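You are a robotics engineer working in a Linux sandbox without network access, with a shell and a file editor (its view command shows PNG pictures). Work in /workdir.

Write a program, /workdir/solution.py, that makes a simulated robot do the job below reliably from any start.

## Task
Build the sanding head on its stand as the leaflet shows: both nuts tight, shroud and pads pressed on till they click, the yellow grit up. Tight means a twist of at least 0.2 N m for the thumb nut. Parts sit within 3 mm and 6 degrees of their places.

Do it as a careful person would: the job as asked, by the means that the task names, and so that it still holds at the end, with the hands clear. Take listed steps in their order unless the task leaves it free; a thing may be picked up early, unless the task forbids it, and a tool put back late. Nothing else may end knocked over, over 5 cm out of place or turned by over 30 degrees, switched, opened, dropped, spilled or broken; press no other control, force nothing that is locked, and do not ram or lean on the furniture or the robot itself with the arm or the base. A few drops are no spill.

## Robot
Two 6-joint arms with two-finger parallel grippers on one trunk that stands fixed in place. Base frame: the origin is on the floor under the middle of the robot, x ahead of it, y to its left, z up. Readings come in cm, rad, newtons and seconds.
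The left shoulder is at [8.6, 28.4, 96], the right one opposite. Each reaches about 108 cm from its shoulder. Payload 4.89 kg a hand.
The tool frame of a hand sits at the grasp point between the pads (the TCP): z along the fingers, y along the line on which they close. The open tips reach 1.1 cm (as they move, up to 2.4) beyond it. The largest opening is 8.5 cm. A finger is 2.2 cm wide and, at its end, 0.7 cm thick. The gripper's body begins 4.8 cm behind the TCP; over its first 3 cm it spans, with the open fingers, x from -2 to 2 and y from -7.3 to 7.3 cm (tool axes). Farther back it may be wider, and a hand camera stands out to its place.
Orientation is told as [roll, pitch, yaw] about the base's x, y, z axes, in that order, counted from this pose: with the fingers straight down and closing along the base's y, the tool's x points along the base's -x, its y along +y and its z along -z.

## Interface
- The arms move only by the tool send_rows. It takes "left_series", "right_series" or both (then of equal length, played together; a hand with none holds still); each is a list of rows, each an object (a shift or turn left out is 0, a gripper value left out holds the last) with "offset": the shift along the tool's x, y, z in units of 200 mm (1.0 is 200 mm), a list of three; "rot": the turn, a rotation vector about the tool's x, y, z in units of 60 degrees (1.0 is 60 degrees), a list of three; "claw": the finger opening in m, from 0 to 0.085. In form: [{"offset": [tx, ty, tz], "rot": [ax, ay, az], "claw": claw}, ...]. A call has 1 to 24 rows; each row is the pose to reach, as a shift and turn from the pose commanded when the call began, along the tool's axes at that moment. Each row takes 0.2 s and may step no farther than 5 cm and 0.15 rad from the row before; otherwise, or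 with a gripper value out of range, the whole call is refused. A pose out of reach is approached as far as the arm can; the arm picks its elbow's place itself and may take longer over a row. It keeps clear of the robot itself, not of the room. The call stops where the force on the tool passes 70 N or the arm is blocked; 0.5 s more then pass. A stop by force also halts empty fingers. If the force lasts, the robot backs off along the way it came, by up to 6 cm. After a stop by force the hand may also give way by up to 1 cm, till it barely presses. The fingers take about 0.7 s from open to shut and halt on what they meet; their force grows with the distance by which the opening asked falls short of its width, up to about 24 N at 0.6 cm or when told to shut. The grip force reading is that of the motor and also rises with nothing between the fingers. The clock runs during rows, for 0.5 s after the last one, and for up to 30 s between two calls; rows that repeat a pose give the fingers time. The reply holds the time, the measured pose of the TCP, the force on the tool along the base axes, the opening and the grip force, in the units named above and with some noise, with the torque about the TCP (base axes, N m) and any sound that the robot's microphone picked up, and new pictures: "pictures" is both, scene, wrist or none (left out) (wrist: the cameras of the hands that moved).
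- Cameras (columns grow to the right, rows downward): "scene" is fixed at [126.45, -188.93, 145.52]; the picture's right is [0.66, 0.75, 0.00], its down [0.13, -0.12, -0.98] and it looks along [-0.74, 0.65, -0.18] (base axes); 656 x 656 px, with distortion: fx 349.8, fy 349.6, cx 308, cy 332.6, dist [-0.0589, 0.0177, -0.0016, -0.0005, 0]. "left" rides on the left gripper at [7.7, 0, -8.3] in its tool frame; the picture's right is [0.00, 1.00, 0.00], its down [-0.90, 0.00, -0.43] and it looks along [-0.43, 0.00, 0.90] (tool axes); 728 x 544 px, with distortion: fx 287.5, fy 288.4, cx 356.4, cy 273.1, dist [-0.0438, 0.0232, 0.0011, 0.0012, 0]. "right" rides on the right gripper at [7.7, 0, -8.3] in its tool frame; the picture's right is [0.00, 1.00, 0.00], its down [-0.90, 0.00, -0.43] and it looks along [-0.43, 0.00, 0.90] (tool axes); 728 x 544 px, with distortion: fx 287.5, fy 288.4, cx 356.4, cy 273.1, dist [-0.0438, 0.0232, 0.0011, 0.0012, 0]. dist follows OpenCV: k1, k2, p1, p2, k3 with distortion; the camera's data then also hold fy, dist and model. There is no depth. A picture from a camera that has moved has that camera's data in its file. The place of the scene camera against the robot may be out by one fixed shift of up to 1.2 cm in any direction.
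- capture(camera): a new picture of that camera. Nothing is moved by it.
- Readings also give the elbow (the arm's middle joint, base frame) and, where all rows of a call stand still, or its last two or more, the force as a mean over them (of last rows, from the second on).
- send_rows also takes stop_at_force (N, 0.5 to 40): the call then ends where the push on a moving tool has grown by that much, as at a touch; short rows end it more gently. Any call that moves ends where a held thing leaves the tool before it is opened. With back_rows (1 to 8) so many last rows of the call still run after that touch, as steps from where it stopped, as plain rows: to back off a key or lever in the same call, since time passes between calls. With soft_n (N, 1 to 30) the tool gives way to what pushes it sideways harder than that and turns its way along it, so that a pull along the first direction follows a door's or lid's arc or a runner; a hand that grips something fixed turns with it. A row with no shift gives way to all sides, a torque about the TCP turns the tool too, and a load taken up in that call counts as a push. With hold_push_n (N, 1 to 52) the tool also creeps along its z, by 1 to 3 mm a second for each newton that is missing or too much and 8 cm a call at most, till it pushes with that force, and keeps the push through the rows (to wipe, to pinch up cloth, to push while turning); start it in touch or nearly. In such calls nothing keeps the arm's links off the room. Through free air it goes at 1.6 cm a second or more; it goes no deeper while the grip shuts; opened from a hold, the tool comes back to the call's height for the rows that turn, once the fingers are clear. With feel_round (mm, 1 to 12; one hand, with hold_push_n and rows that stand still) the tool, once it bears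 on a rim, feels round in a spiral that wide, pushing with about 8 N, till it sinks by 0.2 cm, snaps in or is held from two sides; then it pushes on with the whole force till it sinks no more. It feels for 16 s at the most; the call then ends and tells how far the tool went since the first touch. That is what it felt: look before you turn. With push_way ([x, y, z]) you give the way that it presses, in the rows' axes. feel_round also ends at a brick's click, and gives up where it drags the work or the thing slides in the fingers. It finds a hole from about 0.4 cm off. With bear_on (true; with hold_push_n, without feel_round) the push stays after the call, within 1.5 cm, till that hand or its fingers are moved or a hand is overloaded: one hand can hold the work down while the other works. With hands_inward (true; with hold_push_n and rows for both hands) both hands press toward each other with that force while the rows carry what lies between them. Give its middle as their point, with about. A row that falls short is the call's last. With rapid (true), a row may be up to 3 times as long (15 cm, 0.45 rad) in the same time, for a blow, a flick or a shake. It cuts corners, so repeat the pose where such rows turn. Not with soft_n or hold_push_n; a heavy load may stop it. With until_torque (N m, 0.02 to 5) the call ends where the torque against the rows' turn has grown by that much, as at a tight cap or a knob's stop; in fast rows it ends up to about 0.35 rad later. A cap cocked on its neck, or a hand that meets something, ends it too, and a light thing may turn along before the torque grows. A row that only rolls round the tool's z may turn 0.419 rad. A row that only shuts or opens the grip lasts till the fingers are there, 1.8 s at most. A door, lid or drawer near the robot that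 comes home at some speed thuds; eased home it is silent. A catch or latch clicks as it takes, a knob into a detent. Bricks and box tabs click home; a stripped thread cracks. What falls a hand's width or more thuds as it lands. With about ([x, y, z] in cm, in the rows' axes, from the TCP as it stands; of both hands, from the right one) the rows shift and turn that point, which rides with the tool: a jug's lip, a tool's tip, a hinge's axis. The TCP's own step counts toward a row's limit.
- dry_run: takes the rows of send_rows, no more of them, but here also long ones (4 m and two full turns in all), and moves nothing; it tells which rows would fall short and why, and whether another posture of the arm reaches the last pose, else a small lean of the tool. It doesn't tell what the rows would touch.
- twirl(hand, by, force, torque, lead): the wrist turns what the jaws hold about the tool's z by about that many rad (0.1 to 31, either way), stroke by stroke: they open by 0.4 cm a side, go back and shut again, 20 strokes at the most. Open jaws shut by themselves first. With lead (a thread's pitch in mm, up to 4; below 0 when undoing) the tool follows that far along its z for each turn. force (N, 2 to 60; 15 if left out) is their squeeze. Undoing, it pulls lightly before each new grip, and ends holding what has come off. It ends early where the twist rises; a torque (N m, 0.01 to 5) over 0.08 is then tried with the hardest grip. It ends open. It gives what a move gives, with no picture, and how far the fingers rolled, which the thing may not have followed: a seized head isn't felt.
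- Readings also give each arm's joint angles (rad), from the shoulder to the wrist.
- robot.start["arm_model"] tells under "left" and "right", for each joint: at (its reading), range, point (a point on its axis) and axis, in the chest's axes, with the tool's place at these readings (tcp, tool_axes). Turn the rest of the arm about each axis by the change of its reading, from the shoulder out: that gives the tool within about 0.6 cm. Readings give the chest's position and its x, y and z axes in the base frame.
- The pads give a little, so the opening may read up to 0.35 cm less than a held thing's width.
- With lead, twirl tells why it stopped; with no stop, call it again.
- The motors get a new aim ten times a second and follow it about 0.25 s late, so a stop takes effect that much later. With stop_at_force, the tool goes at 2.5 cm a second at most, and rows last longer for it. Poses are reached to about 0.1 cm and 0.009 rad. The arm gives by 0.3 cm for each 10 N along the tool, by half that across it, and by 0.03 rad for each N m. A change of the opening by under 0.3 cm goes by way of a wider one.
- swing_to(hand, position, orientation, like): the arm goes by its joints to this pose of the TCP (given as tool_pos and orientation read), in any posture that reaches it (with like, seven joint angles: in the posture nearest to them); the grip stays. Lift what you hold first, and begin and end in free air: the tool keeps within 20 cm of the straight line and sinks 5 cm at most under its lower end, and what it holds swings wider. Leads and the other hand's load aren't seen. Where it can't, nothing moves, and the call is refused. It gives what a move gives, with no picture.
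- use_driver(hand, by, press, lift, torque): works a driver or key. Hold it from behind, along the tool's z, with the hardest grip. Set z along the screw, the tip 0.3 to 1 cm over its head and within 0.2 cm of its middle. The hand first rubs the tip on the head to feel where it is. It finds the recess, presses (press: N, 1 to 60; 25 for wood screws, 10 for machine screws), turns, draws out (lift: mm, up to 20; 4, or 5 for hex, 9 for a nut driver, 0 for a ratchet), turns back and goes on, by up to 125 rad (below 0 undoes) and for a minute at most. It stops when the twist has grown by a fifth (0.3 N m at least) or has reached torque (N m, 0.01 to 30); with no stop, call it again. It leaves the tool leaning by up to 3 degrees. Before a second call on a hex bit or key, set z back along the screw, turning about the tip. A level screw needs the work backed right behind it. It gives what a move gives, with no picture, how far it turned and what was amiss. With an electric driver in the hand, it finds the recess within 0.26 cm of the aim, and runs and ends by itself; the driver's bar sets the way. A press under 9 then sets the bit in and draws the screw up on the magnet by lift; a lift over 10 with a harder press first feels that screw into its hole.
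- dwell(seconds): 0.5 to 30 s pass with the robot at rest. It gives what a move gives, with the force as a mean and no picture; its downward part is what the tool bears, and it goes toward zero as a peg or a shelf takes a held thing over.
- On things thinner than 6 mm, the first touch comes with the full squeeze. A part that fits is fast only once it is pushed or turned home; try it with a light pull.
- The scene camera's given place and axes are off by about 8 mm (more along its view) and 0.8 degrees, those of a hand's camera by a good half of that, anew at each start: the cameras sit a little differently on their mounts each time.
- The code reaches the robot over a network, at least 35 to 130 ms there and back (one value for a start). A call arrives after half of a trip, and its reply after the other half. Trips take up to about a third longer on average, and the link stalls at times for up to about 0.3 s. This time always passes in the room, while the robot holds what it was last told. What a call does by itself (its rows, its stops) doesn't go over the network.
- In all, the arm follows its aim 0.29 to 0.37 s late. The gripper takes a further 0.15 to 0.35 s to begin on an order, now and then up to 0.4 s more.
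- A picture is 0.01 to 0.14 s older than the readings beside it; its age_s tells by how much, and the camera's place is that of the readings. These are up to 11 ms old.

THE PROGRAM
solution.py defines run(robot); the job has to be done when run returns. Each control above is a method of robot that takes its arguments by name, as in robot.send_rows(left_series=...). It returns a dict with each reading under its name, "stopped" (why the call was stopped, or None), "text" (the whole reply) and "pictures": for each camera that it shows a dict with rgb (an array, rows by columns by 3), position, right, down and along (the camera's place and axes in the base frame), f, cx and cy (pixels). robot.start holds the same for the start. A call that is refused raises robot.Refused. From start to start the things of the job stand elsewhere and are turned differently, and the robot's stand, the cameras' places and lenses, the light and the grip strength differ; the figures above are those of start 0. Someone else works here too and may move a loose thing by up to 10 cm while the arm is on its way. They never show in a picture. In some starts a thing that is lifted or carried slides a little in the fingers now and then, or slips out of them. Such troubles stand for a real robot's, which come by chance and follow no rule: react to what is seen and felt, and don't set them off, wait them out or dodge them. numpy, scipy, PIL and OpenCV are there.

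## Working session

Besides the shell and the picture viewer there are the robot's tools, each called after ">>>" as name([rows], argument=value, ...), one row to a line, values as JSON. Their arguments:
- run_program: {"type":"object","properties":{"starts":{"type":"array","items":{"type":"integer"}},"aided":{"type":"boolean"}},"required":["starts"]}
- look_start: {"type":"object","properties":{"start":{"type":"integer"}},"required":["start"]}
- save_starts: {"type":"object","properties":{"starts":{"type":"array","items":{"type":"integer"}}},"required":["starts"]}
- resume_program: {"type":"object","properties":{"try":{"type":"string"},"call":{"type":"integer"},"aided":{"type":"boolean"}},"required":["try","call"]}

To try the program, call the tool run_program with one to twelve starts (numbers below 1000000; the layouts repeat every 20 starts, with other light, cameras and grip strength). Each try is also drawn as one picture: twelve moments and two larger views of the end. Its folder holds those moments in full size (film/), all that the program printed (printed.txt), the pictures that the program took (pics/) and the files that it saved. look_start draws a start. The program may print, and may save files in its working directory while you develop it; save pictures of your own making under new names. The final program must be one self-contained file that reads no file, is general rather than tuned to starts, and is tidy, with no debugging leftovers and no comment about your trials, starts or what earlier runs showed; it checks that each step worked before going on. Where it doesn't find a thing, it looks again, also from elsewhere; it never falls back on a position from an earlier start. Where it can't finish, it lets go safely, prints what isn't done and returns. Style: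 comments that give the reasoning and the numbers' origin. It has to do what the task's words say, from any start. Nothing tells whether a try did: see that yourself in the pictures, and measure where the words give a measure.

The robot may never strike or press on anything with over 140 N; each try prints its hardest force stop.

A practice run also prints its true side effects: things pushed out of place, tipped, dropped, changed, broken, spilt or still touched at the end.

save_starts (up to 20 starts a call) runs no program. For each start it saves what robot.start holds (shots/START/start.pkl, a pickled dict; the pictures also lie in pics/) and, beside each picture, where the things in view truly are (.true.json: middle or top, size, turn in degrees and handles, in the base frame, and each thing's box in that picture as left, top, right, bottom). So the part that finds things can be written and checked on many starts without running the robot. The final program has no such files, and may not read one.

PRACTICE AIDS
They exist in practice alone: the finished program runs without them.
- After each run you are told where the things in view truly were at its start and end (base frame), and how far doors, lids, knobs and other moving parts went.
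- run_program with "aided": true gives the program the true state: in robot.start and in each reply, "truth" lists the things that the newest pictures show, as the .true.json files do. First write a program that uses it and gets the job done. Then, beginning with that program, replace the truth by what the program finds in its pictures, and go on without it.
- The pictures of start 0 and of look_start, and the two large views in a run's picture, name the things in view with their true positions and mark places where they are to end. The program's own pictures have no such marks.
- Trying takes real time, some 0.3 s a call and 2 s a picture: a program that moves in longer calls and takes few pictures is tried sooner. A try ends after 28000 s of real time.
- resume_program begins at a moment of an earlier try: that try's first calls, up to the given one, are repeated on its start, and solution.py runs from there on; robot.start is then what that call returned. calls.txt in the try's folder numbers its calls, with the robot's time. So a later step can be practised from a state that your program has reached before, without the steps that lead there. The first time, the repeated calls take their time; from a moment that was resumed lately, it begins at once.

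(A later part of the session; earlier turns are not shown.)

```bash
cd /workdir; cat src/10_geometry.py src/20_shapes.py
```

```text
import functools
import itertools

import cv2
import numpy as np
from scipy import ndimage
from scipy.spatial.transform import Rotation

# ----------------------------------------------------------------------------------------------
# Geometry. Lengths are cm and angles rad; a pose is a 4 x 4 matrix.
# ----------------------------------------------------------------------------------------------

UP = np.array([0.0, 0.0, 1.0])
FINGERS_DOWN = np.diag([-1.0, 1.0, -1.0])  # the tool's axes at the orientation [0, 0, 0]
HANDS = ("left", "right")


def unit(v):
    return np.asarray(v, float) / (np.linalg.norm(v) + 1e-12)


def turn(vector):
    return cv2.Rodrigues(np.asarray(vector, float))[0]


def turn_vector(matrix):
    return Rotation.from_matrix(matrix[:3, :3]).as_rotvec()


def pose(rotation=np.eye(3), place=(0, 0, 0)):
    result = np.eye(4)
    result[:3, :3], result[:3, 3] = rotation, place
    return result


def shift(x, y, z):
    return pose(place=(x, y, z))


def spin(angle):
    return pose(turn(UP * angle))


def inverse(a):
    return pose(a[:3, :3].T, -a[:3, :3].T @ a[:3, 3])


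def carry(a, points):
    return np.asarray(points, float) @ a[:3, :3].T + a[:3, 3]


def moved(a, by):
    return pose(a[:3, :3], a[:3, 3] + by)


def nudged(a, step):
    """The pose after a shift step[:3] and a turn step[3:], both in its own axes."""
    return a @ pose(turn(step[3:]), step[:3])


def angle_between(a, b):
    return float(np.arccos(np.clip(unit(a) @ unit(b), -1, 1)))


def turn_onto(a, b):
    """The shortest turn that takes the direction a to b."""
    axis = np.cross(a, b)
    if np.linalg.norm(axis) < 1e-9:
        axis = np.cross(a, [0.6, 0.8, 0.01])
    return turn(unit(axis) * angle_between(a, b))


def heading(a):
    return float(np.arctan2(a[1, 0], a[0, 0]))


def lean(a):
    return angle_between(a[:3, 2], UP)


def gap_between(a, b):
    """Distance and angle between two poses."""
    return np.linalg.norm(a[:3, 3] - b[:3, 3]), np.linalg.norm(turn_vector(a[:3, :3].T @ b[:3, :3]))


def between(a, b, part):
    rotation = a[:3, :3] @ turn(part * turn_vector(a[:3, :3].T @ b[:3, :3]))
    return pose(rotation, a[:3, 3] + part * (b[:3, 3] - a[:3, 3]))


class Box:
    def __init__(self, low, high):
        self.low, self.high = np.array(low, float), np.array(high, float)

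    def span(self, origins, ways, grow):
        """Where rays enter and leave the solid, which is grown by `grow` all round."""
        ways = np.where(np.abs(ways) < 1e-9, 1e-9, ways)
        a, b = (self.low - grow - origins) / ways, (self.high + grow - origins) / ways
        return np.minimum(a, b).max(1), np.maximum(a, b).min(1)

    def distance(self, points):
        out = np.maximum(self.low - points, points - self.high)
        return np.linalg.norm(np.maximum(out, 0), axis=-1) + np.minimum(out.max(-1), 0)

    def surface(self, pitch):
        axes = [np.linspace(a, b, int(np.ceil((b - a) / pitch)) + 1) for a, b in zip(self.low, self.high)]
        grid = np.stack(np.meshgrid(*axes), -1).reshape(-1, 3)
        return grid[self.distance(grid) > -1e-6]


class Cylinder:
    """Its axis is parallel to z and passes through (x, 0)."""

    def __init__(self, radius, bottom, top, x=0.0):
        self.radius, self.bottom, self.top, self.axis = radius, bottom, top, np.array([x, 0.0])

    def span(self, origins, ways, grow):
        o, w = origins[:, :2] - self.axis, ways[:, :2]
        a, b = (w * w).sum(1) + 1e-12, (o * w).sum(1)
        square = b * b - a * ((o * o).sum(1) - (self.radius + grow) ** 2)
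        root = np.where(square > 0, np.sqrt(np.abs(square)), -1e3)
        rise = np.where(np.abs(ways[:, 2]) < 1e-9, 1e-9, ways[:, 2])
        low, high = (self.bottom - grow - origins[:, 2]) / rise, (self.top + grow - origins[:, 2]) / rise
        return (np.maximum((-b - root) / a, np.minimum(low, high)),
                np.minimum((-b + root) / a, np.maximum(low, high)))

    def distance(self, points):
        side = np.linalg.norm(points[..., :2] - self.axis, axis=-1) - self.radius
        end = np.maximum(self.bottom - points[..., 2], points[..., 2] - self.top)
        return np.hypot(np.maximum(side, 0), np.maximum(end, 0)) + np.minimum(np.maximum(side, end), 0)

    def surface(self, pitch):
        angles = np.linspace(0, 2 * np.pi, 4 * int(np.ceil(1.6 * self.radius / pitch) + 1), endpoint=False)
        heights = np.linspace(self.bottom, self.top, int(np.ceil((self.top - self.bottom) / pitch)) + 1)
        return np.array([[self.axis[0] + self.radius * np.cos(a), self.radius * np.sin(a), z]
                         for a in angles for z in heights])


# ----------------------------------------------------------------------------------------------
# The things of the job. Outer sizes are those of the kit; the details were measured in close-up
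# pictures. Each shape has its origin under its middle and z up, as it sits in the finished head.
# ----------------------------------------------------------------------------------------------

def slab(length, width, bottom, top):
    return Box((-length / 2, -width / 2, bottom), (length / 2, width / 2, top))


def both(radius, bottom, top, x):
    return [Cylinder(radius, bottom, top, side * x) for side in (1, -1)]


def line_samples(a, b, pitch, faces):
    """Rows of point, direction, the normals of the two faces that meet there, and the length stood for."""
    length = np.linalg.norm(b - a)
    count = max(2, int(round(length / pitch)))
    points = a + (np.arange(count)[:, None] + 0.5) / count * (b - a)
    return np.c_[points, np.tile(np.r_[unit(b - a), np.ravel(faces), length / count], (count, 1))]


def edge_samples(solid, pitch, hollow=False):
    if isinstance(solid, Box):
        corners = np.array(list(itertools.product(*zip(solid.low, solid.high))))
        return [line_samples(a, b, pitch, np.diag(np.where(a == solid.low, -1, 1))[a == b])
                for a, b in itertools.combinations(corners, 2) if (a != b).sum() == 1]
    length = 2 * np.pi * solid.radius
    count = max(12, int(round(length / pitch)))
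    angles = np.arange(count) * 2 * np.pi / count
    radial = np.c_[np.cos(angles), np.sin(angles), np.zeros(count)]
    return [np.c_[np.r_[solid.axis, z] + solid.radius * radial, np.cross(UP, radial), -radial if hollow else radial,
                  np.tile(np.r_[end, length / count], (count, 1))] for z, end in ((solid.bottom, -UP), (solid.top, UP))]


class Shape:
    """Solids with their colours, and the holes through them.

    `round` shapes look alike however they are turned about z, the others after half a turn.
    `either_way` shapes are the same upside down. `marks` are the colours to search it by.
    """

    def __init__(self, name, coloured, holes=(), pitch=0.5, bevel=0.0, round=False, either_way=False, hull=None,
                 marks=None):
        self.name, self.holes, self.pitch, self.bevel = name, list(holes), pitch, bevel
        self.round, self.either_way = round, either_way
        self.solids = [solid for _, solids in coloured for solid in solids]
        self.colours = [colour for colour, solids in coloured for _ in solids]
        self.hull, self.marks = hull or self.solids, marks or self.colours
        self.skin = np.vstack([solid.surface(2 * pitch) for solid in self.hull])
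        self.height = self.skin[:, 2].max()
        self.middle = (self.skin.min(0) + self.skin.max(0)) / 2
        self.reach = np.linalg.norm(self.skin - self.middle, axis=1).max()
        self.edges = np.vstack([samples for solid in self.solids + self.holes
                                for samples in edge_samples(solid, pitch, solid in self.holes)])

    def core(self):
        """Points spread through the shape's material."""
        points = np.vstack([solid.surface(self.pitch) for solid, colour in zip(self.solids, self.colours)
                            if colour in self.marks])
        points = points[np.random.default_rng(0).permutation(len(points))[:80]]
        return points if self.holes and self.round else self.middle + 0.9 * (points - self.middle)

    def halo(self, rotation):
        """Points that ring the turned shape as it is seen from above, a little way off it."""
        points = np.random.default_rng(0).uniform(self.skin.min(0) - 2, self.skin.max(0) + 2, (3000, 3))
        points = points[np.abs(self.distance(points) - 0.9 - 0.04 * self.reach) < 0.3]
        upward = np.tile(rotation[2], (len(points), 1))
        spans = [solid.span(points, upward, 0.6) for solid in self.hull]
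        return points[~np.any([leave > enter for enter, leave in spans], axis=0)][:60]

    def outline(self, eye):
        """The edges that show from `eye`, as rows of point, direction, length and weight.

        A rounded edge shows a little inside the sharp one. Creases between two lit faces are
        blurred by their rounding and count less than contours; at a grazing face they are left out.
        """
        samples = [self.edges]
        for solid in self.solids:
            if isinstance(solid, Cylinder) and solid.top - solid.bottom > 0.6:
                way = eye[:2] - solid.axis
                if np.hypot(*way) > 1.5 * solid.radius:
                    half = np.arccos(solid.radius / np.hypot(*way))
                    for angle in np.arctan2(way[1], way[0]) + np.array([half, -half]):
                        radial = np.array([np.cos(angle), np.sin(angle), 0])
                        foot = np.r_[solid.axis, 0] + solid.radius * radial
                        samples.append(line_samples(foot + UP * solid.bottom, foot + UP * solid.top, self.pitch,
                                                    (radial, np.zeros(3))))
        samples = np.vstack(samples)
        points, along, first, second, lengths = np.split(samples[~self.hides(samples[:, :3], eye, -0.02)],
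                                                         (3, 6, 9, 12), axis=1)
        across = np.cross(along, eye - points)
        across /= np.linalg.norm(across, axis=1, keepdims=True) + 1e-9
        sight, corner = np.cross(across, along), first + second
        facing = np.minimum((first * sight).sum(1), (second * sight).sum(1))[:, None]
        across *= np.sign((across * corner).sum(1, keepdims=True))
        points = points + self.bevel * (np.where(facing > 0.01, corner / np.sqrt(2), across) - corner)
        weights = np.where(facing > 0.01, 0.3, 1)
        return np.c_[points, along, lengths, weights][(facing[:, 0] <= 0.01) | (facing[:, 0] > 0.25)]

    def hides(self, points, eye, grow):
        """Which points the shape hides from `eye` (all in its own frame)."""
        ways = eye - points
        hidden = np.zeros(len(points), bool)
        bores = [hole.span(points, ways, 0.03) for hole in self.holes]
        for solid in self.solids:
            enter, leave = solid.span(points, ways, grow)
            enter, leave = np.maximum(enter, 0), np.minimum(leave, 1)
            blocked = leave > enter
            for bore_enter, bore_leave in bores:
                blocked &= (bore_enter > enter) | (bore_leave < leave)
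            hidden |= blocked
        return hidden

    def cast(self, eye, rays):
        """For each ray from `eye`: how far along it the shape is met, and which solid (-1 for none)."""
        origins = np.broadcast_to(eye, rays.shape)
        depth, met = np.full(len(rays), np.inf), np.full(len(rays), -1)
        bores = [hole.span(origins, rays, 0.01) for hole in self.holes]
        for index, solid in enumerate(self.solids):
            enter, leave = solid.span(origins, rays, 0)
            for bore_enter, bore_leave in bores:
                enter = np.where((bore_enter <= enter) & (enter < bore_leave), bore_leave, enter)
            nearer = (0 < enter) & (enter < leave) & (enter < depth)
            depth[nearer], met[nearer] = enter[nearer], index
        return depth, met

    def distance(self, points):
        return np.min([solid.distance(points) for solid in self.hull], axis=0)


STUD = 6.5  # from the head's axis to each stud
STAND = Shape("stand", [("slate", [slab(17, 10, 0, 1.2)]),
                        ("metal", [Cylinder(3.2, 1.2, 4)] + both(0.39, 4, 4.9, 1.8))], bevel=0.15, marks=["slate"])
PLATE = Shape("adapter plate", [("metal", [slab(16, 5, 0, 1.2)] + both(0.38, 1.2, 5.7, STUD))],
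              both(0.45, 0, 1.2, 1.8))
BUFFER = Shape("rubber buffer", [("orange", [Cylinder(1.1, 0, 2.2)])], [Cylinder(0.46, 0, 2.2)],
               pitch=0.2, round=True, either_way=True)
MOTOR = Shape("air motor", [("dark", [slab(16, 3.6, 1.8, 2.6), Cylinder(2.88, 0, 7.25)]),
                            ("metal", [Cylinder(2.66, 7.25, 7.8), Cylinder(0.8, 7.8, 9.85),
                                       slab(1.25, 0.5, 9.85, 10.8)])], both(0.49, 1.8, 2.6, STUD), marks=["dark"])
NUT = Shape("thumb nut", [("brass", [Cylinder(1.28, 0.55, 1.6), Cylinder(0.85, 0, 0.55)])], [Cylinder(0.43, 0, 1.6)],
            pitch=0.2, round=True)
FAN = Shape("dust fan", [("metal", [Cylinder(2.27, 0, 0.25), Cylinder(1.18, 0.25, 1.3)])], [Cylinder(0.85, 0, 1.3)],
            pitch=0.25, round=True, hull=[Cylinder(2.28, 0, 1.3)])
SHROUD = Shape("dust shroud", [("navy", [Cylinder(2.98, 0, 2.6)])], [Cylinder(2.74, 0, 2.6)],
               pitch=0.35, round=True, either_way=True)
BACKING = Shape("backing pad", [("red", [slab(10, 5.8, 0, 1.15)]), ("dark", [slab(10, 5.8, 1.15, 1.5)])])
ABRASIVE = Shape("abrasive pad", [("metal", [slab(9.8, 5.6, 0, 0.9)]), ("yellow", [slab(10, 5.8, 0.9, 1.0)])])

BOARD_THICKNESS = 1.2
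BOARD = Shape("board", [("wood", [slab(58, 26, -BOARD_THICKNESS, 0)])], pitch=2)  # in the stand's first pose
# The leaflet is an A3 card that leans back on a prop; its origin is the middle of its lower edge.
LEAFLET_LEAN = pose(turn([np.radians(63), 0, 0]))
LEAFLET = Shape("leaflet", [("paper", [Box((-21, 0, -0.1), (21, 29.7, 0))])], pitch=1.5,
                hull=[Box((-21, 0, -8), (21, 29.7, 0))])
LEAFLET_FOOT = Shape("leaflet", [("paper", [Box((-21, 0, -0.1), (21, 5, 0))])], pitch=1.0)  # the part seen against wood


def tip_reach(opening):
    """How far the fingertips reach beyond the TCP: they swing on 5.75 cm links, 1.1 cm when fully open."""
    return np.sqrt(5.75 ** 2 - (opening / 2 - 0.55) ** 2) - 3.3


def hand_at(opening):
    return hand_shape(round(float(opening), 1))


@functools.lru_cache(maxsize=None)
def hand_shape(opening):
    """The gripper in its tool frame, measured in side views from the other hand's camera."""
    inner, tip = opening / 2, tip_reach(opening)
    solids = [Box((-1.5, -2.4, -6.3), (1.5, 2.4, -4.8)), Box((-2.0, -4.2, -10), (2.0, 4.2, -6.3)),
              Cylinder(3.9, -20, -10), Box((3, -1.5, -12.5), (9.7, 1.5, -8.45)), Box((-5.6, -1.5, -12), (-3, 1.5, -8.2))]
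    knuckle = (inner + 2.5, tip - 5.0)
    middle = (0.5 * knuckle[0] + 3.1, tip - 7.2)
    for depth, y0, y1, z0, z1 in ((1.1, inner, inner + 0.7, tip - 3.8, tip),
                                  (0.8, inner + 0.7, inner + 1.35, tip - 3.8, tip - 0.6),
                                  (1.4, inner, inner + 1.6, tip - 5.9, tip - 3.7),
                                  (0.9, inner + 1.6, knuckle[0] + 0.65, tip - 6, tip - 4.35),
                                  (1.95, min(inner, 0.5 * inner + 0.4), inner + 1.2, -7.7, tip - 5.3),
                                  (0.9, inner + 1.2, max(middle[0], knuckle[0]) + 0.8, tip - 7.6, tip - 6),
                                  (0.9, 2, 7.0, tip - 10.2, tip - 7.6)):
        solids += [Box((-depth, y0, z0), (depth, y1, z1)), Box((-depth, -y1, z0), (depth, -y0, z1))]
    return Shape("hand", [("dark", solids)], pitch=0.9)


class Thing:
    """A shape with its pose in the base frame."""

    def __init__(self, shape, at, quality=1.0):
        self.shape, self.at, self.quality = shape, at, quality

    @property
    def middle(self):
        return carry(self.at, self.shape.middle)

    def turned(self, rotation, by=(0, 0, 0)):
        """Its pose after a turn about its middle and a shift, both in the base axes."""
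        return pose(rotation, self.middle - rotation @ self.middle + by) @ self.at

    def distance(self, points):
        return self.shape.distance(carry(inverse(self.at), points))
```

```bash
cd /workdir; cat src/30_vision.py
```

```text
# ----------------------------------------------------------------------------------------------
# Pictures: colours, edges, and fitting shapes to them
# ----------------------------------------------------------------------------------------------

TINTS = ("wood", "metal", "dark", "slate", "navy", "yellow", "brass", "orange", "red", "unknown")
UNKNOWN = TINTS.index("unknown")
# How well each tint in a picture suits a surface of some colour; shade and glare shift them.
SUITS = {"metal": {"metal": 1, "dark": 0.7, "slate": 0.5}, "dark": {"dark": 1, "metal": 0.3},
         "slate": {"slate": 1}, "navy": {"navy": 1}, "yellow": {"yellow": 1}, "red": {"red": 1, "dark": 0.6},
         "brass": {"brass": 1, "yellow": 0.5}, "orange": {"orange": 1, "red": 0.4},
         "paper": {"metal": 1, "dark": 0.5, "slate": 0.5, "navy": 0.5, "brass": 0.5}}


def suitability(*colours):
    return np.array([max(SUITS[colour].get(tint, 0) for colour in colours) for tint in TINTS], np.float32)


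class Camera:
    """What is learnt about a hand's camera: how it really sits on its mount, and its colour cast."""

    def __init__(self):
        self.correction = np.zeros(6)
        self.wood_hues = []


class View:
    """A picture with the state of the hand that took it."""

    def __init__(self, camera, picture, tool, opening):
        self.camera, self.picture, self.tool, self.hand = camera, picture, tool, hand_at(opening)
        axes = np.c_[picture["right"], picture["down"], picture["along"]]
        self.given = pose(Rotation.from_matrix(axes).as_matrix(), picture["position"])
        self.smooth = cv2.GaussianBlur(picture["rgb"].astype(np.float32), (0, 0), 0.7)
        self.size = np.array(self.smooth.shape[1::-1])
        self.tints = self._classify()
        self.covered = self._hand_mask()

    @property
    def at(self):
        return nudged(self.given, self.camera.correction)

    def _classify(self):
        """Each pixel's tint, from its log colour ratios against those of the bench's wood.

        That takes out the light and the camera's cast. Against wood, grey lies at (-0.1, 0.26),
        slate at (-0.18, 0.37), navy at (-0.1, 0.6), grit at (0.07, -0.27), brass at (0.15, -0.75),
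        the buffers' orange at (0.4, -0.65) and the pad's red at (0.6, 0).
        """
        light = np.log(self.smooth + 8)
        hue = light[..., ::2] - light[..., 1:2]
        # The wood is the warmest hue that fills a good part of the picture; floor and paper are cooler.
        sample = hue[::3, ::3].reshape(-1, 2)
        counts, reds, blues = np.histogram2d(*sample.T, bins=(50, 80), range=((-0.1, 0.4), (-0.8, 0)))
        counts = ndimage.uniform_filter(ndimage.gaussian_filter(counts, 1), 7) * 49 / len(sample)
        peaks = np.argwhere((counts == ndimage.maximum_filter(counts, 11)) & (counts >= min(0.06, counts.max())))
        peak = peaks[peaks[:, 1].argmin()]
        self.camera.wood_hues.append((reds[peak[0]] + 0.005, blues[peak[1]] + 0.005))
        red, blue = np.moveaxis(hue - np.median(self.camera.wood_hues, axis=0), -1, 0)
        wood = (np.abs(red) < 0.04) & (np.abs(blue) < 0.08)
        bright = light[..., 1] - np.median(light[..., 1][wood] if wood.any() else light[..., 1])
        warmth, strength = np.degrees(np.arctan2(red, -blue)), np.hypot(red, blue)
        rules = {"red": (red > 0.2) & (warmth > 55), "orange": (strength > 0.25) & (warmth > 19) & (warmth <= 55),
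                 "brass": blue < -0.4, "yellow": blue < -0.15, "navy": blue > 0.46,
                 "slate": (blue > 0.3) & (red < -0.14), "dark": (bright < -0.55) & (blue > 0.08) | (bright < -1.2),
                 "metal": blue > 0.09}
        tints = np.select(list(rules.values()), [TINTS.index(name) for name in rules], 0).astype(np.uint8)
        # Beyond the bench's outline, bare metal can't be told from the grey floor.
        bench = np.zeros_like(tints)
        top = cv2.findNonZero(cv2.morphologyEx((wood & (bright > -0.6)).astype(np.uint8), cv2.MORPH_OPEN, np.ones((9, 9))))
        if top is not None:
            cv2.fillConvexPoly(bench, cv2.convexHull(top), 1)
        tints[(bench == 0) & (tints == TINTS.index("metal"))] = UNKNOWN
        return tints

    def _hand_mask(self):
        """The pixels that the hand may cover, with a border for the mount's error of up to 0.7 cm."""
        mask = np.zeros(self.tints.shape, np.uint8)
        for solid in self.hand.solids:
            pixels, local = self.project(carry(self.tool, solid.surface(1.0)))
            pixels = pixels[(local[:, 2] > 2) & (np.abs(pixels) < 2000).all(1)]
            if len(pixels) > 2:
                cv2.fillConvexPoly(mask, cv2.convexHull(pixels.astype(np.int32)), 1)
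        return cv2.dilate(mask, np.ones((31, 31), np.uint8)) > 0

    def project(self, points):
        """Pixels of these points, and the points in the camera's frame."""
        local = carry(inverse(self.at), points)
        depth = np.maximum(local[:, 2], 0.1)
        x, y = local[:, 0] / depth, local[:, 1] / depth
        k1, k2, p1, p2, k3 = self.picture["dist"]
        r2 = np.minimum(x * x + y * y, 3.0)  # the lens's formula doesn't hold far outside the picture
        gain = 1 + r2 * (k1 + r2 * (k2 + r2 * k3))
        column = self.picture["f"] * (x * gain + 2 * p1 * x * y + p2 * (r2 + 2 * x * x)) + self.picture["cx"]
        row = self.picture["fy"] * (y * gain + p1 * (r2 + 2 * y * y) + 2 * p2 * x * y) + self.picture["cy"]
        return np.c_[column, row], local

    def rays(self, pixels):
        picture = self.picture
        matrix = np.array([[picture["f"], 0, picture["cx"]], [0, picture["fy"], picture["cy"]], [0, 0, 1]])
        flat = cv2.undistortPoints(pixels[:, None].astype(float), matrix, np.array(picture["dist"]))[:, 0]
        return np.c_[flat, np.ones(len(flat))] @ self.at[:3, :3].T

    def lookup(self, image, pixels):
        column, row = np.moveaxis(np.clip(np.rint(pixels), 0, self.size - 1).astype(int), -1, 0)
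        return image[row, column]

    def frames(self, pixels, local):
        return (local[:, 2] > 3) & (pixels > 2).all(1) & (pixels < self.size - 3).all(1)

    def shows(self, points, others=()):
        """Which points are in the picture and hidden neither by the hand nor by the other things."""
        pixels, local = self.project(points)
        seen = self.frames(pixels, local)
        eye = self.at[:3, 3]
        for thing in [Thing(self.hand, self.tool), *others]:
            if thing.shape is self.hand:
                test, grow = seen & self.lookup(self.covered, pixels), 0.1
            else:
                ways, offset = points - eye, thing.middle - eye
                aside = np.linalg.norm(np.cross(ways, offset), axis=1) / np.linalg.norm(ways, axis=1)
                test, grow = seen & (aside < thing.shape.reach), -0.04
            if test.any():
                back = inverse(thing.at)
                seen[test] = ~thing.shape.hides(carry(back, points[test]), carry(back, eye), grow)
        return seen


class Edges:
    """The edges of a thing that one view shows, each sample with the nearest fitting edge in the picture."""

    def __init__(self, view, thing, others):
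        self.view, self.shape = view, thing.shape
        samples = thing.shape.outline(carry(inverse(thing.at), view.at[:3, 3]))
        self.samples = samples[view.shows(carry(thing.at, samples[:, :3]), others)]
        self.suits = suitability(*thing.shape.colours)

    def match(self, at, radius):
        """Search `radius` pixels to either side of each sample."""
        view, points = self.view, self.samples[:, :3]
        pixels = view.project(carry(at, points))[0]
        along = (view.project(carry(at, points + 0.01 * self.samples[:, 3:6]))[0] - pixels) / 0.01
        stretch = np.linalg.norm(along, axis=1) + 1e-9
        along /= stretch[:, None]
        self.normals = np.c_[-along[:, 1], along[:, 0]]
        self.lengths = np.minimum(stretch * self.samples[:, 6], 8) * self.samples[:, 7]
        steps = np.arange(-radius - 1, radius + 1.01, 0.5)
        probes = pixels[:, None] + steps[:, None] * self.normals[:, None]
        profile = sum(cv2.remap(view.smooth, (probes + k * along[:, None]).astype(np.float32), None, cv2.INTER_CUBIC,
                                borderMode=cv2.BORDER_REPLICATE) for k in (-1, 0, 1)) / 3
        slope = np.linalg.norm(profile[:, 2:] - profile[:, :-2], axis=2)
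        before, peak, after = slope[:, :-2], slope[:, 1:-1], slope[:, 2:]
        # An edge of the thing has the thing's colour on one side at least. Beyond a slope of 20 grey
        # levels a pixel, a stronger edge is no likelier the right one; under 3 it is grain.
        sides = [self.suits[view.lookup(view.tints, probes[:, 2:-2] + k * self.normals[:, None])] for k in (-2, 2)]
        merit = ((peak >= before) & (peak > after) & (peak > 3)) * np.minimum(peak, 20) * (0.15 + np.maximum(*sides))
        best = np.arange(len(points)), (merit * np.exp(-(steps[2:-2] / radius) ** 2)).argmax(1)
        self.offsets = steps[2:-2][best[1]] + 0.25 * (before[best] - after[best]) / np.minimum(
            before[best] - 2 * peak[best] + after[best], -1e-6)
        self.trust = np.minimum(merit[best] / 12, 1)
        self.offsets[self.trust == 0] = 0
        self.targets = pixels + self.offsets[:, None] * self.normals

    def errors(self, at):
        """Errors in pixels, and their slopes by a shift of each point, in the camera's axes."""
        pixels, local = self.view.project(carry(at, self.samples[:, :3]))
        slopes = np.c_[self.normals, -(self.normals * local[:, :2]).sum(1) / local[:, 2]]
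        return ((pixels - self.targets) * self.normals).sum(1), slopes * self.view.picture["f"] / local[:, 2:], local


# How far a fit may move a thing from where it began: standard deviations of shift and turn.
FREE = (3, 3, 3, 0.5, 0.5, 0.5)
SLIDING = (3, 3, 1e-3, 1e-4, 1e-4, 0.5)
COARSE, FINE = (12, 9, 7, 5, 4, 3, 2, 2), (5, 3, 2, 2)


def adjust(things, views, slack, radii, others=(), axes=np.eye(3), cameras=()):
    """Fit the things' poses, and the mounts of `cameras`, to the edges in the views.

    `slack` holds in `axes` and about each thing's middle. Returns the fitted things.
    """
    fitted = [Thing(thing.shape, thing.at) for thing in things]
    spread = np.r_[np.tile(slack, len(things)), np.tile((0.6, 0.6, 0.6, 0.01, 0.01, 0.01), len(cameras))]
    state = np.r_[np.zeros(6 * len(things)), np.ravel([camera.correction for camera in cameras])]
    for index, radius in enumerate(radii):
        if index % 3 == 0:
            edges = [(i, Edges(view, thing, [*others, *fitted[:i], *fitted[i + 1:]]))
                     for i, thing in enumerate(fitted) for view in views]
            edges = [(i, edge) for i, edge in edges if len(edge.samples) > 3]
        for i, edge in edges:
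            edge.match(fitted[i].at, radius)
        for _ in range(2):
            normal, pull = np.diag(spread ** -2.0), -state / spread ** 2
            for i, edge in edges:
                errors, slopes, local = edge.errors(fitted[i].at)
                push = slopes @ edge.view.at[:3, :3].T @ axes
                arm = (carry(fitted[i].at, edge.samples[:, :3]) - fitted[i].middle) @ axes
                jacobian = np.zeros((len(errors), len(state)))
                jacobian[:, 6 * i:6 * i + 6] = np.c_[push, np.cross(arm, push)]
                if edge.view.camera in cameras:
                    first = 6 * (len(things) + cameras.index(edge.view.camera))
                    jacobian[:, first:first + 6] = -np.c_[slopes, np.cross(local, slopes)]
                # Each 8 pixels of edge count as one measurement, good to a quarter of the search radius.
                weights = edge.trust * edge.lengths / 8 / ((radius / 4) ** 2 + errors ** 2)
                normal += jacobian.T @ (jacobian * weights[:, None])
                pull -= jacobian.T @ (weights * errors)
            step = np.linalg.solve(normal, pull)
            state += step
            for i, thing in enumerate(fitted):
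                thing.at = thing.turned(turn(axes @ step[6 * i + 3:6 * i + 6]), axes @ step[6 * i:6 * i + 3])
            for i, camera in enumerate(cameras, len(things)):
                camera.correction = state[6 * i:6 * i + 6].copy()
    return fitted


def colour_agreement(view, thing, others):
    """The share of the thing's pixels that have its colours, less a part of the share around it that do."""
    corners = view.project(carry(thing.at, thing.shape.skin))[0]
    border = 4 + 0.04 * np.ptp(corners, axis=0).max()
    low, high = np.maximum(corners.min(0) - border, 0), np.minimum(corners.max(0) + border, view.size - 1)
    pixels = np.stack(np.meshgrid(*np.linspace(low, high, 36).T), -1).reshape(-1, 2)
    back, rays = inverse(thing.at), view.rays(pixels)
    depth, solid = thing.shape.cast(carry(back, view.at[:3, 3]), rays @ back[:3, :3].T)
    inside = solid >= 0
    if not inside.any():
        return 0.0
    around = ndimage.binary_dilation(inside.reshape(36, 36), iterations=3).ravel() & ~inside
    depth[~inside] = depth[inside].max() + 3
    seen = view.shows(view.at[:3, 3] + rays * depth[:, None], others)
    tints = view.lookup(view.tints, pixels)
    table = np.array([suitability(colour) for colour in thing.shape.colours])
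    inside, around = inside & seen & (tints != UNKNOWN), around & seen & (tints != UNKNOWN)
    spill = table.max(0)[tints[around]].sum() / (around.sum() + 1)
    return table[solid[inside], tints[inside]].sum() / (inside.sum() + 1) - 0.4 * spill


def blade_agreement(view, fan):
    """The fan's outline hardly tells its two sides apart, but only the upper one is streaked by blades."""
    angles = np.arange(96) * np.pi / 48
    ring = view.project(carry(fan.at, np.c_[1.7 * np.cos(angles), 1.7 * np.sin(angles), np.full(96, 0.8)]))[0]
    ripple = np.abs(np.fft.rfft(view.lookup(view.smooth, ring).mean(1)))[9:16].max() / 48  # twelve blades
    streaked = min(ripple / 6, 1)
    return 0.3 + 0.7 * (streaked if (view.at[:3, 3] - fan.middle) @ fan.at[:3, 2] > 0 else 1 - streaked)


def agreement(thing, views, others=()):
    """How well the views bear out that the thing is there: 0 to 1, from its edges and its colours."""
    total, score = 0.0, 0.0
    for view in views:
        edges = Edges(view, thing, others)
        if len(edges.samples) > 3:
            edges.match(thing.at, 2)
            found = np.sqrt(edges.trust) * np.exp(-(edges.offsets / 1.5) ** 2)
            found *= max(colour_agreement(view, thing, others), 0)
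            if thing.shape is FAN:
                found *= blade_agreement(view, thing)
            total, score = total + edges.lengths.sum(), score + found @ edges.lengths
    return score / (total + 20)  # a few pixels of edge prove little


def best_views(thing, views, others=(), count=4):
    """The views that show most of the thing, and from differing sides."""
    points = carry(thing.at, thing.shape.core)
    sights = np.array([view.at[:3, 3] - thing.middle for view in views])
    worth = np.array([view.shows(points, others).mean() ** 2 for view in views]) / np.linalg.norm(sights, axis=1)
    chosen = []
    while len(chosen) < count and worth.max() > 0:
        best = worth.argmax()
        chosen.append(views[best])
        worth *= [min(0.3 + angle_between(sight, sights[best]), 1) for sight in sights]
        worth[best] = 0
    return chosen


class Grid:
    """A block of space as voxels, each with a count of the tints that the views show in its direction."""

    def __init__(self, views, frame, low, high, pitch, others=()):
        self.frame, self.low, self.pitch = frame, np.array(low, float), pitch
        self.counts = np.ceil((np.array(high) - self.low) / pitch).astype(int) + 1
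        self.cells = np.indices(self.counts).reshape(3, -1).T
        points = carry(frame, self.low + pitch * self.cells)
        self.counted = np.zeros((len(TINTS), len(points)), np.uint8)
        for view in views:
            pixels, local = view.project(points)
            seen = view.frames(pixels, local) & ~view.lookup(view.covered, pixels)
            tints = view.lookup(view.tints, pixels)
            odd = seen & (tints != TINTS.index("wood")) & (tints != UNKNOWN)
            seen[odd] = view.shows(points[odd], others)
            self.counted[tints[seen], np.flatnonzero(seen)] += 1
        self.seen = self.counted[:UNKNOWN].sum(0, np.float32)

    def propose(self, shape, turns, levels):
        """Poses at which the shape's volume has its colours in the views, and its surroundings don't.

        It is tried in each of `turns`, standing on each of the heights `levels`. The result has a
        list of guesses for each likely place, the likeliest first.
        """
        votes = suitability(*shape.marks) @ self.counted
        columns = (votes > 0.55 * (self.seen + 0.15)).reshape(self.counts).any(2)
        columns = ndimage.maximum_filter(columns, 2 * int(min(shape.reach, 3) / self.pitch) + 1).ravel()
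        strides = np.array([self.counts[1] * self.counts[2], self.counts[2], 1])

        def share(cells, offsets):
            spots = np.clip(cells[:, None] + offsets, 0, self.counts - 1) @ strides
            return votes[spots].sum(1) / (self.seen[spots].sum(1) + 0.15 * len(offsets))

        found = []
        for rotation in turns:
            inner, outer = (np.rint((points - shape.middle) @ rotation.T / self.pitch).astype(int)
                            for points in (shape.core, shape.halo(rotation)))
            rise = -((shape.skin - shape.middle) @ rotation.T)[:, 2].min()
            for level in levels:
                layer = min(int(round((level + rise - self.low[2]) / self.pitch)), self.counts[2] - 1)
                cells = self.cells[layer::self.counts[2]][columns]
                cells = cells[share(cells, inner[::8]) > 0.35]
                scores = share(cells, inner) - share(cells, outer)
                found += [(scores[i], rotation, self.low + self.pitch * cells[i])
                          for i in np.argsort(-scores)[:100] if scores[i] > 0.15]
        places = []
        for _, rotation, middle in sorted(found, key=lambda item: -item[0]):
            near = [place for place in places if np.linalg.norm(place[0][1] - middle) < 1.5 + 0.6 * shape.reach]
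            if not near:
                places.append([(rotation, middle)])
                continue
            # At each place, the best two headings for each way up are worth a fit.
            rivals = [turned for turned, _ in near[0] if abs(turned[2, 2] - rotation[2, 2]) < 0.1]
            if len(rivals) < 2 and all(np.trace(turned.T @ rotation) < 2.8 for turned in rivals):
                near[0].append((rotation, middle))
        return [[Thing(shape, self.frame @ pose(rotation, middle - rotation @ shape.middle))
                 for rotation, middle in place] for place in places]


def rest_turns(shape):
    """The ways in which a part may lie: upright, on its side or upside down, at headings 15 degrees apart."""
    headings = [turn(UP * angle) for angle in np.arange(24) * np.pi / 12]
    on_end = headings[:1 if shape.round else 12]
    turns = on_end + [heading @ turn([np.pi / 2, 0, 0]) for heading in headings[:12 if shape.either_way else 24]]
    if shape.round:  # short enough to lean steeply on the board's edge
        turns += [heading @ turn([np.pi / 4, 0, 0]) for heading in headings[::2]]
    return turns if shape.either_way else turns + [heading @ turn([np.pi, 0, 0]) for heading in on_end]


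def settle(guess, views, others, slack=FREE):
    """Fit one thing from a rough guess, and rate the result."""
    views = best_views(guess, views, others)
    # The search begins as wide as a guess may be off, but not so wide that it meets the far side's edge.
    thing, = adjust([guess], views, slack, np.geomspace(np.clip(2 * guess.shape.reach, 4, 12), 2, 9), others)
    shown = max((view.shows(carry(thing.at, thing.shape.core), others).mean() for view in views), default=0)
    thing.quality = agreement(thing, views, others) * min(1.4 * shown, 1)
    return thing
```

```bash
cd /workdir; cat src/35_bench.py src/40_arm.py
```

```text
# ----------------------------------------------------------------------------------------------
# What is known about the bench
# ----------------------------------------------------------------------------------------------

# Listed by how sure their colours are, so that the sure ones can hide or rule out the others.
KIT = (ABRASIVE, SHROUD, BUFFER, BUFFER, NUT, NUT, MOTOR, PLATE, BACKING, FAN)
# Right fits mostly agree to 0.5 or more with their pictures, wrong ones to 0.3 at the most.
SURE, LIKELY = 0.5, 0.33


def best_of(things):
    return max(things, key=lambda thing: thing.quality, default=None)


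def find_stand(views):
    """The stand anywhere within reach, on a bench of any usual height, or None."""
    grid = Grid(views, np.eye(4), (20, -60, 60), (110, 60, 96), 1.0)
    places = grid.propose(STAND, rest_turns(STAND)[:12], np.arange(62, 90, 2))
    stand = best_of(settle(guess, views, [], (5, 5, 5, 1e-4, 1e-4, 0.5)) for place in places[:4] for guess in place)
    if stand is None or stand.quality < 0.2:  # the cameras aren't calibrated yet
        return None
    if stand.at[:2, 1] @ stand.at[:2, 3] < 0:  # let its y point away from the robot
        stand.at = stand.at @ spin(np.pi)
    return stand


class Bench:
    """The stand on its board, the leaflet behind it, the loose parts and those already fitted."""

    def __init__(self, stand):
        self.stand, self.board = stand, Thing(BOARD, stand.at)
        self.height = stand.at[2, 3] - BOARD_THICKNESS
        self.leaflet, self.loose, self.fitted = None, [], []

    def things(self, but=None):
        return [thing for thing in (self.stand, self.leaflet, *self.fitted, *self.loose) if thing and thing is not but]

    def locate_leaflet(self, views):
        grid = Grid(views, self.board.at, (-48, 5, -2), (48, 45, 6), 0.7)
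        turns = [turn(UP * angle) @ LEAFLET_LEAN[:3, :3] for angle in np.radians(np.arange(-24, 25, 4))]
        places = grid.propose(LEAFLET_FOOT, turns, [-BOARD_THICKNESS])
        # Its foot tells little about where along its length it stands, so several places are tried.
        guesses = [guess.at @ shift(x, 0, 0) for place in places[:2] for guess in place for x in (-5, -2.5, 0, 2.5, 5)]
        self.leaflet = best_of(settle(Thing(LEAFLET, moved(at, UP * (self.height - at[2, 3]))), views, [], SLIDING)
                               for at in guesses)

    def possible(self, thing, others):
        """Whether the thing neither sinks into anything nor floats; the abrasive pad lies 0.8 cm up on risers."""
        points = carry(thing.at, np.vstack([thing.shape.skin, thing.shape.middle]))
        gap = min(points[:, 2].min() - self.height, *(other.distance(points).min() for other in (self.board, *others)))
        apart = all(np.linalg.norm(other.middle - thing.middle) > 1 for other in others if other.shape is thing.shape)
        return apart and -0.45 < gap < 1.2

    def flattened(self, thing, views, others):
        """The thing lying flat on the bench, the board or the risers, if that explains the views as well."""
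        axis = thing.at[:3, 2] * np.sign(thing.at[2, 2])
        if axis[2] < 0.93:
            return thing
        flat = Thing(thing.shape, thing.turned(turn_onto(axis, UP)))
        bottom = carry(flat.at, flat.shape.skin)[:, 2].min()
        levels = self.height + BOARD_THICKNESS + np.array([-BOARD_THICKNESS, 0, 0.8][:3 if flat.shape is ABRASIVE else 2])
        flat.at = moved(flat.at, UP * (levels[np.abs(levels - bottom).argmin()] - bottom))
        flat = settle(flat, views, others, SLIDING)
        return flat if flat.quality > 0.9 * thing.quality and self.possible(flat, others) else thing

    def search(self, shape, grid, views, levels=(-BOARD_THICKNESS, 0, 1)):
        """The best fit for one more part of this shape, or None."""
        others, fits = self.things(), []
        places = [place for place in grid.propose(shape, rest_turns(shape), levels)
                  if all(other.distance(place[0].middle[None])[0] > -0.3 for other in others)]
        for place in places[:8]:
            fits += [self.flattened(fit, views, others) for fit in (settle(guess, views, others) for guess in place)
                     if fit.quality > 0.2 and self.possible(fit, others)]
            if fits and best_of(fits).quality > SURE:
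                break
        return best_of(fit for fit in fits if fit.quality > LIKELY)

    def missing(self):
        shapes = list(KIT)
        for thing in self.fitted + self.loose:
            shapes.remove(thing.shape)
        return shapes

    def take_stock(self, views):
        """Search the views for the parts that aren't accounted for."""
        grid = Grid(views, self.board.at, (-52, -26, -2), (50, 30, 13), 0.5, self.things())
        for shape in self.missing():
            thing = self.search(shape, grid, views)
            if thing:
                self.loose.append(thing)


# ----------------------------------------------------------------------------------------------
# The arms: kinematics, clearance, paths
# ----------------------------------------------------------------------------------------------

class Trouble(Exception):
    """A move or a step didn't work out; the caller looks again and retries."""


class Kinematics:
    """Closed-form kinematics of one arm in the posture it starts in (elbow up, wrist forward).

    A posture is (swing of the base, reach and height of the wrist, pitch, side lean, roll).
    Straight lines between two postures stay within reach and within the roll joint's range.
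    """

    def __init__(self, model, chest):
        points, axes = np.array(model["point"]), np.array(model["axis"])
        side = axes[1]
        flat = points - np.outer(points @ side, side)
        self.base = chest + points[0]
        self.upper, self.fore = np.linalg.norm(flat[3] - flat[1]), np.linalg.norm(flat[4] - flat[3])
        self.offset = (points[5] - points[0]) @ side
        self.wrist = abs((points[6] - points[5]) @ axes[5])
        self.tool = abs((np.array(model["tcp"]) - points[5]) @ axes[6])
        self.roll_limit = model["range"][6][1] - 0.08
        # The arm's model holds to 0.6 cm, and a straight elbow follows rows badly.
        self.stretch_limit = self.upper + self.fore - 0.7

    def posture(self, tools):
        tools = np.asarray(tools)
        along = tools[..., :3, 2]
        centre = tools[..., :3, 3] - self.tool * along - self.base
        radius = np.maximum(np.hypot(centre[..., 0], centre[..., 1]), abs(self.offset) + 1)
        swing = np.arctan2(centre[..., 1], centre[..., 0]) - np.arcsin(self.offset / radius)
        ahead, side = self._axes(swing)
        pitch = np.arctan2((along * ahead).sum(-1), -along[..., 2])
        link = np.cos(pitch)[..., None] * ahead + np.sin(pitch)[..., None] * UP
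        wrist = centre - self.wrist * link
        x = tools[..., :3, 0]
        roll = np.arctan2((x * np.cross(along, link)).sum(-1), -(x * link).sum(-1))
        return np.stack([swing, (wrist * ahead).sum(-1), wrist[..., 2], pitch,
                         np.arcsin(np.clip((along * side).sum(-1), -1, 1)), roll], -1)

    @staticmethod
    def _axes(swing):
        zero = np.zeros_like(swing)
        return np.stack([np.cos(swing), np.sin(swing), zero], -1), np.stack([-np.sin(swing), np.cos(swing), zero], -1)

    def _chain(self, postures):
        swing, reach, height, pitch, side_lean, roll = (postures[..., i, None] for i in range(6))
        ahead, side = self._axes(swing[..., 0])
        link = np.cos(pitch) * ahead + np.sin(pitch) * UP
        along = np.cos(side_lean) * np.cross(side, link) + np.sin(side_lean) * side
        x = -np.cos(roll) * link + np.sin(roll) * np.cross(along, link)
        return ahead, side, link, along, x, self.base + reach * ahead + height * UP

    def tool_pose(self, postures):
        _, side, link, along, x, wrist = self._chain(postures)
        tools = np.zeros(postures.shape[:-1] + (4, 4))
        tools[..., :3, 0], tools[..., :3, 1], tools[..., :3, 2], tools[..., 3, 3] = x, np.cross(along, x), along, 1
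        tools[..., :3, 3] = wrist + self.offset * side + self.wrist * link + self.tool * along
        return tools

    def links(self, postures):
        """Points along the forearm and the wrist housings, which are 4 cm in radius."""
        ahead, side, link, along, _, wrist = self._chain(postures)
        stretch = self.stretch(postures)[..., None]
        rise = np.arctan2(postures[..., 2:3], postures[..., 1:2]) + np.arccos(np.clip(
            (self.upper ** 2 + stretch ** 2 - self.fore ** 2) / (2 * self.upper * stretch), -1, 1))
        elbow = self.base + self.upper * (np.cos(rise) * ahead + np.sin(rise) * UP)
        inner = wrist + self.offset * side
        centre = inner + self.wrist * link
        stretches = ((elbow, wrist, 10), (wrist - 0.2 * self.offset * side, inner, 5),
                     (inner - 2 * link, centre, 4), (centre - 2 * along, centre + 8 * along, 4))
        return np.stack([a + (b - a) * t for a, b, n in stretches for t in np.linspace(0, 1, n)], -2)

    @staticmethod
    def stretch(postures):
        return np.hypot(postures[..., 1], postures[..., 2])

    def reaches(self, postures):
        """The limits on pitch, lean and reach keep the hand off the forearm and the trunk."""
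        return ((self.stretch(postures) < self.stretch_limit) & (postures[..., 1] > 17)
                & (postures[..., 3] > -0.9) & (postures[..., 3] < 1.3) & (np.abs(postures[..., 4]) < 1.05)
                & (np.abs(postures[..., 5]) < self.roll_limit))


class Room:
    """What a hand has to keep clear of: the bench, the things on it and the other arm."""

    LINK_RADIUS = 4.6

    def __init__(self, bench_height, things, other_arm):
        self.bench_height, self.things, self.other_arm = bench_height, things, other_arm

    def distance(self, points, within=4.0):
        """Distance from each point to the nearest thing, capped at `within`."""
        flat = points.reshape(-1, 3)
        result = np.minimum(flat[:, 2] - self.bench_height, within)
        for thing in self.things:
            offset = flat - thing.middle
            near = np.einsum("ij,ij->i", offset, offset) < (thing.shape.reach + within) ** 2
            if near.any():
                result[near] = np.minimum(result[near], thing.distance(flat[near]))
        return result.reshape(points.shape[:-1])

    def body_clearance(self, tools, body):
        """Least clearance, for each tool pose, of points that ride with the tool."""
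        return self.distance(body @ tools[:, :3, :3].transpose(0, 2, 1) + tools[:, None, :3, 3]).min(1)

    def link_clearance(self, kinematics, postures):
        links = kinematics.links(postures)
        room = self.distance(links, 4 + self.LINK_RADIUS).min(1) - self.LINK_RADIUS
        hand = np.concatenate([links, kinematics.tool_pose(postures)[:, None, :3, 3]], 1)
        # Hands with their cameras are up to 10 cm in radius; 19 cm between the arms' lines leaves room.
        arms = np.linalg.norm(hand[:, :, None] - self.other_arm, axis=-1).min((1, 2)) - 19
        return np.minimum(room, arms)


class Arm:
    """One arm. It keeps the commanded pose, from which rows count, beside the measured one."""

    def __init__(self, robot, hand):
        self.robot, self.hand, self.reading = robot, hand, robot.start
        self.kinematics = Kinematics(robot.start["arm_model"][hand], np.array(robot.start["chest position"]))
        self.commanded = self.measured
        self.sounds = []
        self.held = None  # a Thing whose pose is in the tool frame

    def read(self, name):
        return np.array(self.reading[f"{self.hand}_{name}"], float)

    @property
    def measured(self):
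        return pose(Rotation.from_euler("xyz", self.read("orientation")).as_matrix() @ FINGERS_DOWN,
                    self.read("tool_pos"))

    @property
    def opening(self):
        return float(self.read("finger_gap"))

    @property
    def posture(self):
        return self.kinematics.posture(self.commanded)

    def spine(self):
        return np.vstack([self.kinematics.links(self.posture), self.commanded[:3, 3]])

    def body(self, opening=None):
        """Surface points of the hand and of what it holds, in the tool frame."""
        points = hand_at(self.opening if opening is None else opening).skin
        return np.vstack([points, carry(self.held.at, self.held.shape.skin)]) if self.held else points

    def send(self, tools, openings=None, **options):
        """One call of send_rows through these tool poses. Returns why it stopped, or None."""
        rows = []
        for i, tool in enumerate(tools):
            step = inverse(self.commanded) @ tool
            rows.append({"offset": (step[:3, 3] / 20).tolist(), "rot": (turn_vector(step) / (np.pi / 3)).tolist()})
            if openings is not None:
                rows[-1]["claw"] = float(np.clip(np.broadcast_to(openings, len(tools))[i], 0, 8.5)) / 100
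        self.reading = self.robot.send_rows(**{f"{self.hand}_series": rows}, **options)
        if self.reading.get("heard"):
            self.sounds.append(str(self.reading["heard"]))
        # The joints stick within about 0.1 cm of their aim, so the measured pose is a worse guess of
        # the commanded one than the last row, unless the call went otherwise than its rows.
        distance, angle = gap_between(tools[-1], self.measured)
        strayed = self.reading["stopped"] or "hold_push_n" in options or distance > 0.3 or angle > 0.02
        self.commanded = self.measured if strayed else tools[-1]
        return self.reading["stopped"]

    def follow(self, tools, opening=None, **options):
        for first in range(0, len(tools), 24):
            stopped = self.send(tools[first:first + 24], opening, **options)
            if stopped:
                return stopped
        return None

    def line(self, goal, step=4.0, opening=None, **options):
        """A straight move at `step` cm a row."""
        start = self.commanded
        distance, angle = gap_between(start, goal)
        count = max(1, int(np.ceil(max(distance / step, angle / 0.13))))
        return self.follow([between(start, goal, (i + 1) / count) for i in range(count)], opening, **options)

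    def set_opening(self, opening):
        self.send([self.commanded], opening)

    def rows_between(self, a, b):
        """Postures from a to b in steps that keep within a row's limits of 5 cm and 0.15 rad."""
        parts = np.linspace(0, 1, 9)[:, None]
        tools = self.kinematics.tool_pose(a + parts * (b - a))
        distance = np.linalg.norm(np.diff(tools[:, :3, 3], axis=0), axis=1).max()
        cosine = (np.einsum("nij,nij->n", tools[1:, :3, :3], tools[:-1, :3, :3]).min() - 1) / 2
        count = max(1, int(np.ceil(8 * max(distance / 4.6, np.arccos(min(cosine, 1)) / 0.135))))
        return a + np.linspace(0, 1, count + 1)[1:, None] * (b - a)

    def clearance(self, room, postures, body):
        tools = self.kinematics.tool_pose(postures)
        return np.minimum(room.body_clearance(tools, body), room.link_clearance(self.kinematics, postures))

    def raised(self, posture, rise):
        """The posture `rise` higher, drawn in where the arm would otherwise be too short."""
        result = posture + [0, 0, rise, 0, 0, 0]
        limit = self.kinematics.stretch_limit - 0.3
        result[1] = min(result[1], np.sqrt(max(limit ** 2 - result[2] ** 2, 400)))
        return result

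    def plan(self, goal, room, body, margin=1.8):
        """Corners of the shortest clear path among a family of lifts and detours, or None.

        The margin covers the corners that the lagging arm cuts. A path may be as near to
        things as its own ends are.
        """
        start, end = self.posture, self.kinematics.posture(goal)
        ends = self.clearance(room, np.array([start, end]), body)
        paths = [[start, end]]
        for rise in (3, 6, 10, 15, 21):
            up, over = self.raised(start, rise), self.raised(end, rise)
            top = max(start[2], end[2]) + rise - 3
            level = [self.raised(p, top - p[2]) for p in (start, end)]
            paths += [[start, up, end], [start, over, end], [start, up, over, end], [start, *level, end]]
            near = (level[0] + level[1]) / 2
            near[1] = min(start[1], end[1], 60) - 15
            turned = [np.r_[level[i][:3], level[1 - i][3:]] for i in (0, 1)]
            paths += [[start, level[0], near, level[1], end], [start, level[0], turned[0], level[1], end],
                      [start, level[0], turned[1], level[1], end]]
        paths = [[b for a, b in zip([None] + path, path) if a is None or np.abs(a - b).max() > 1e-6] for path in paths]
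        legs = [[self.rows_between(a, b) for a, b in zip(path, path[1:])] or [end[None]] for path in paths]
        for index in np.argsort([sum(len(leg) + 1 for leg in path) for path in legs], kind="stable"):
            rows = np.vstack([start] + legs[index])
            probes = np.vstack([rows[1:], (rows[1:] + rows[:-1]) / 2])
            needed = np.full(len(probes), margin)
            for posture, room_there in zip((start, end), ends):
                away = np.linalg.norm(self.kinematics.tool_pose(probes)[:, :3, 3]
                                      - self.kinematics.tool_pose(posture)[:3, 3], axis=1)
                needed = np.minimum(needed, room_there - 0.1 + 0.25 * away)
            if (self.clearance(room, probes, body) >= needed).all():
                return legs[index]
        return None

    def travel(self, goal, room, opening=None):
        """Go to the goal by a clear path and come to rest there."""
        body = self.body() if opening is None else np.vstack([self.body(), self.body(opening)])
        legs = self.plan(goal, room, body)
        if legs is None:
            raise Trouble(f"no clear path for the {self.hand} hand")
        # Each leg's last row is repeated, so that the arm catches up before it turns off or takes a picture.
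        rows = np.vstack([np.vstack([leg, leg[-1]]) for leg in legs])
        stopped = self.follow(list(self.kinematics.tool_pose(rows)), opening)
        distance, angle = gap_between(self.measured, goal)
        if stopped or distance > 1 or angle > 0.06:
            raise Trouble(f"the {self.hand} hand didn't arrive: {stopped or 'it fell short'}")
```

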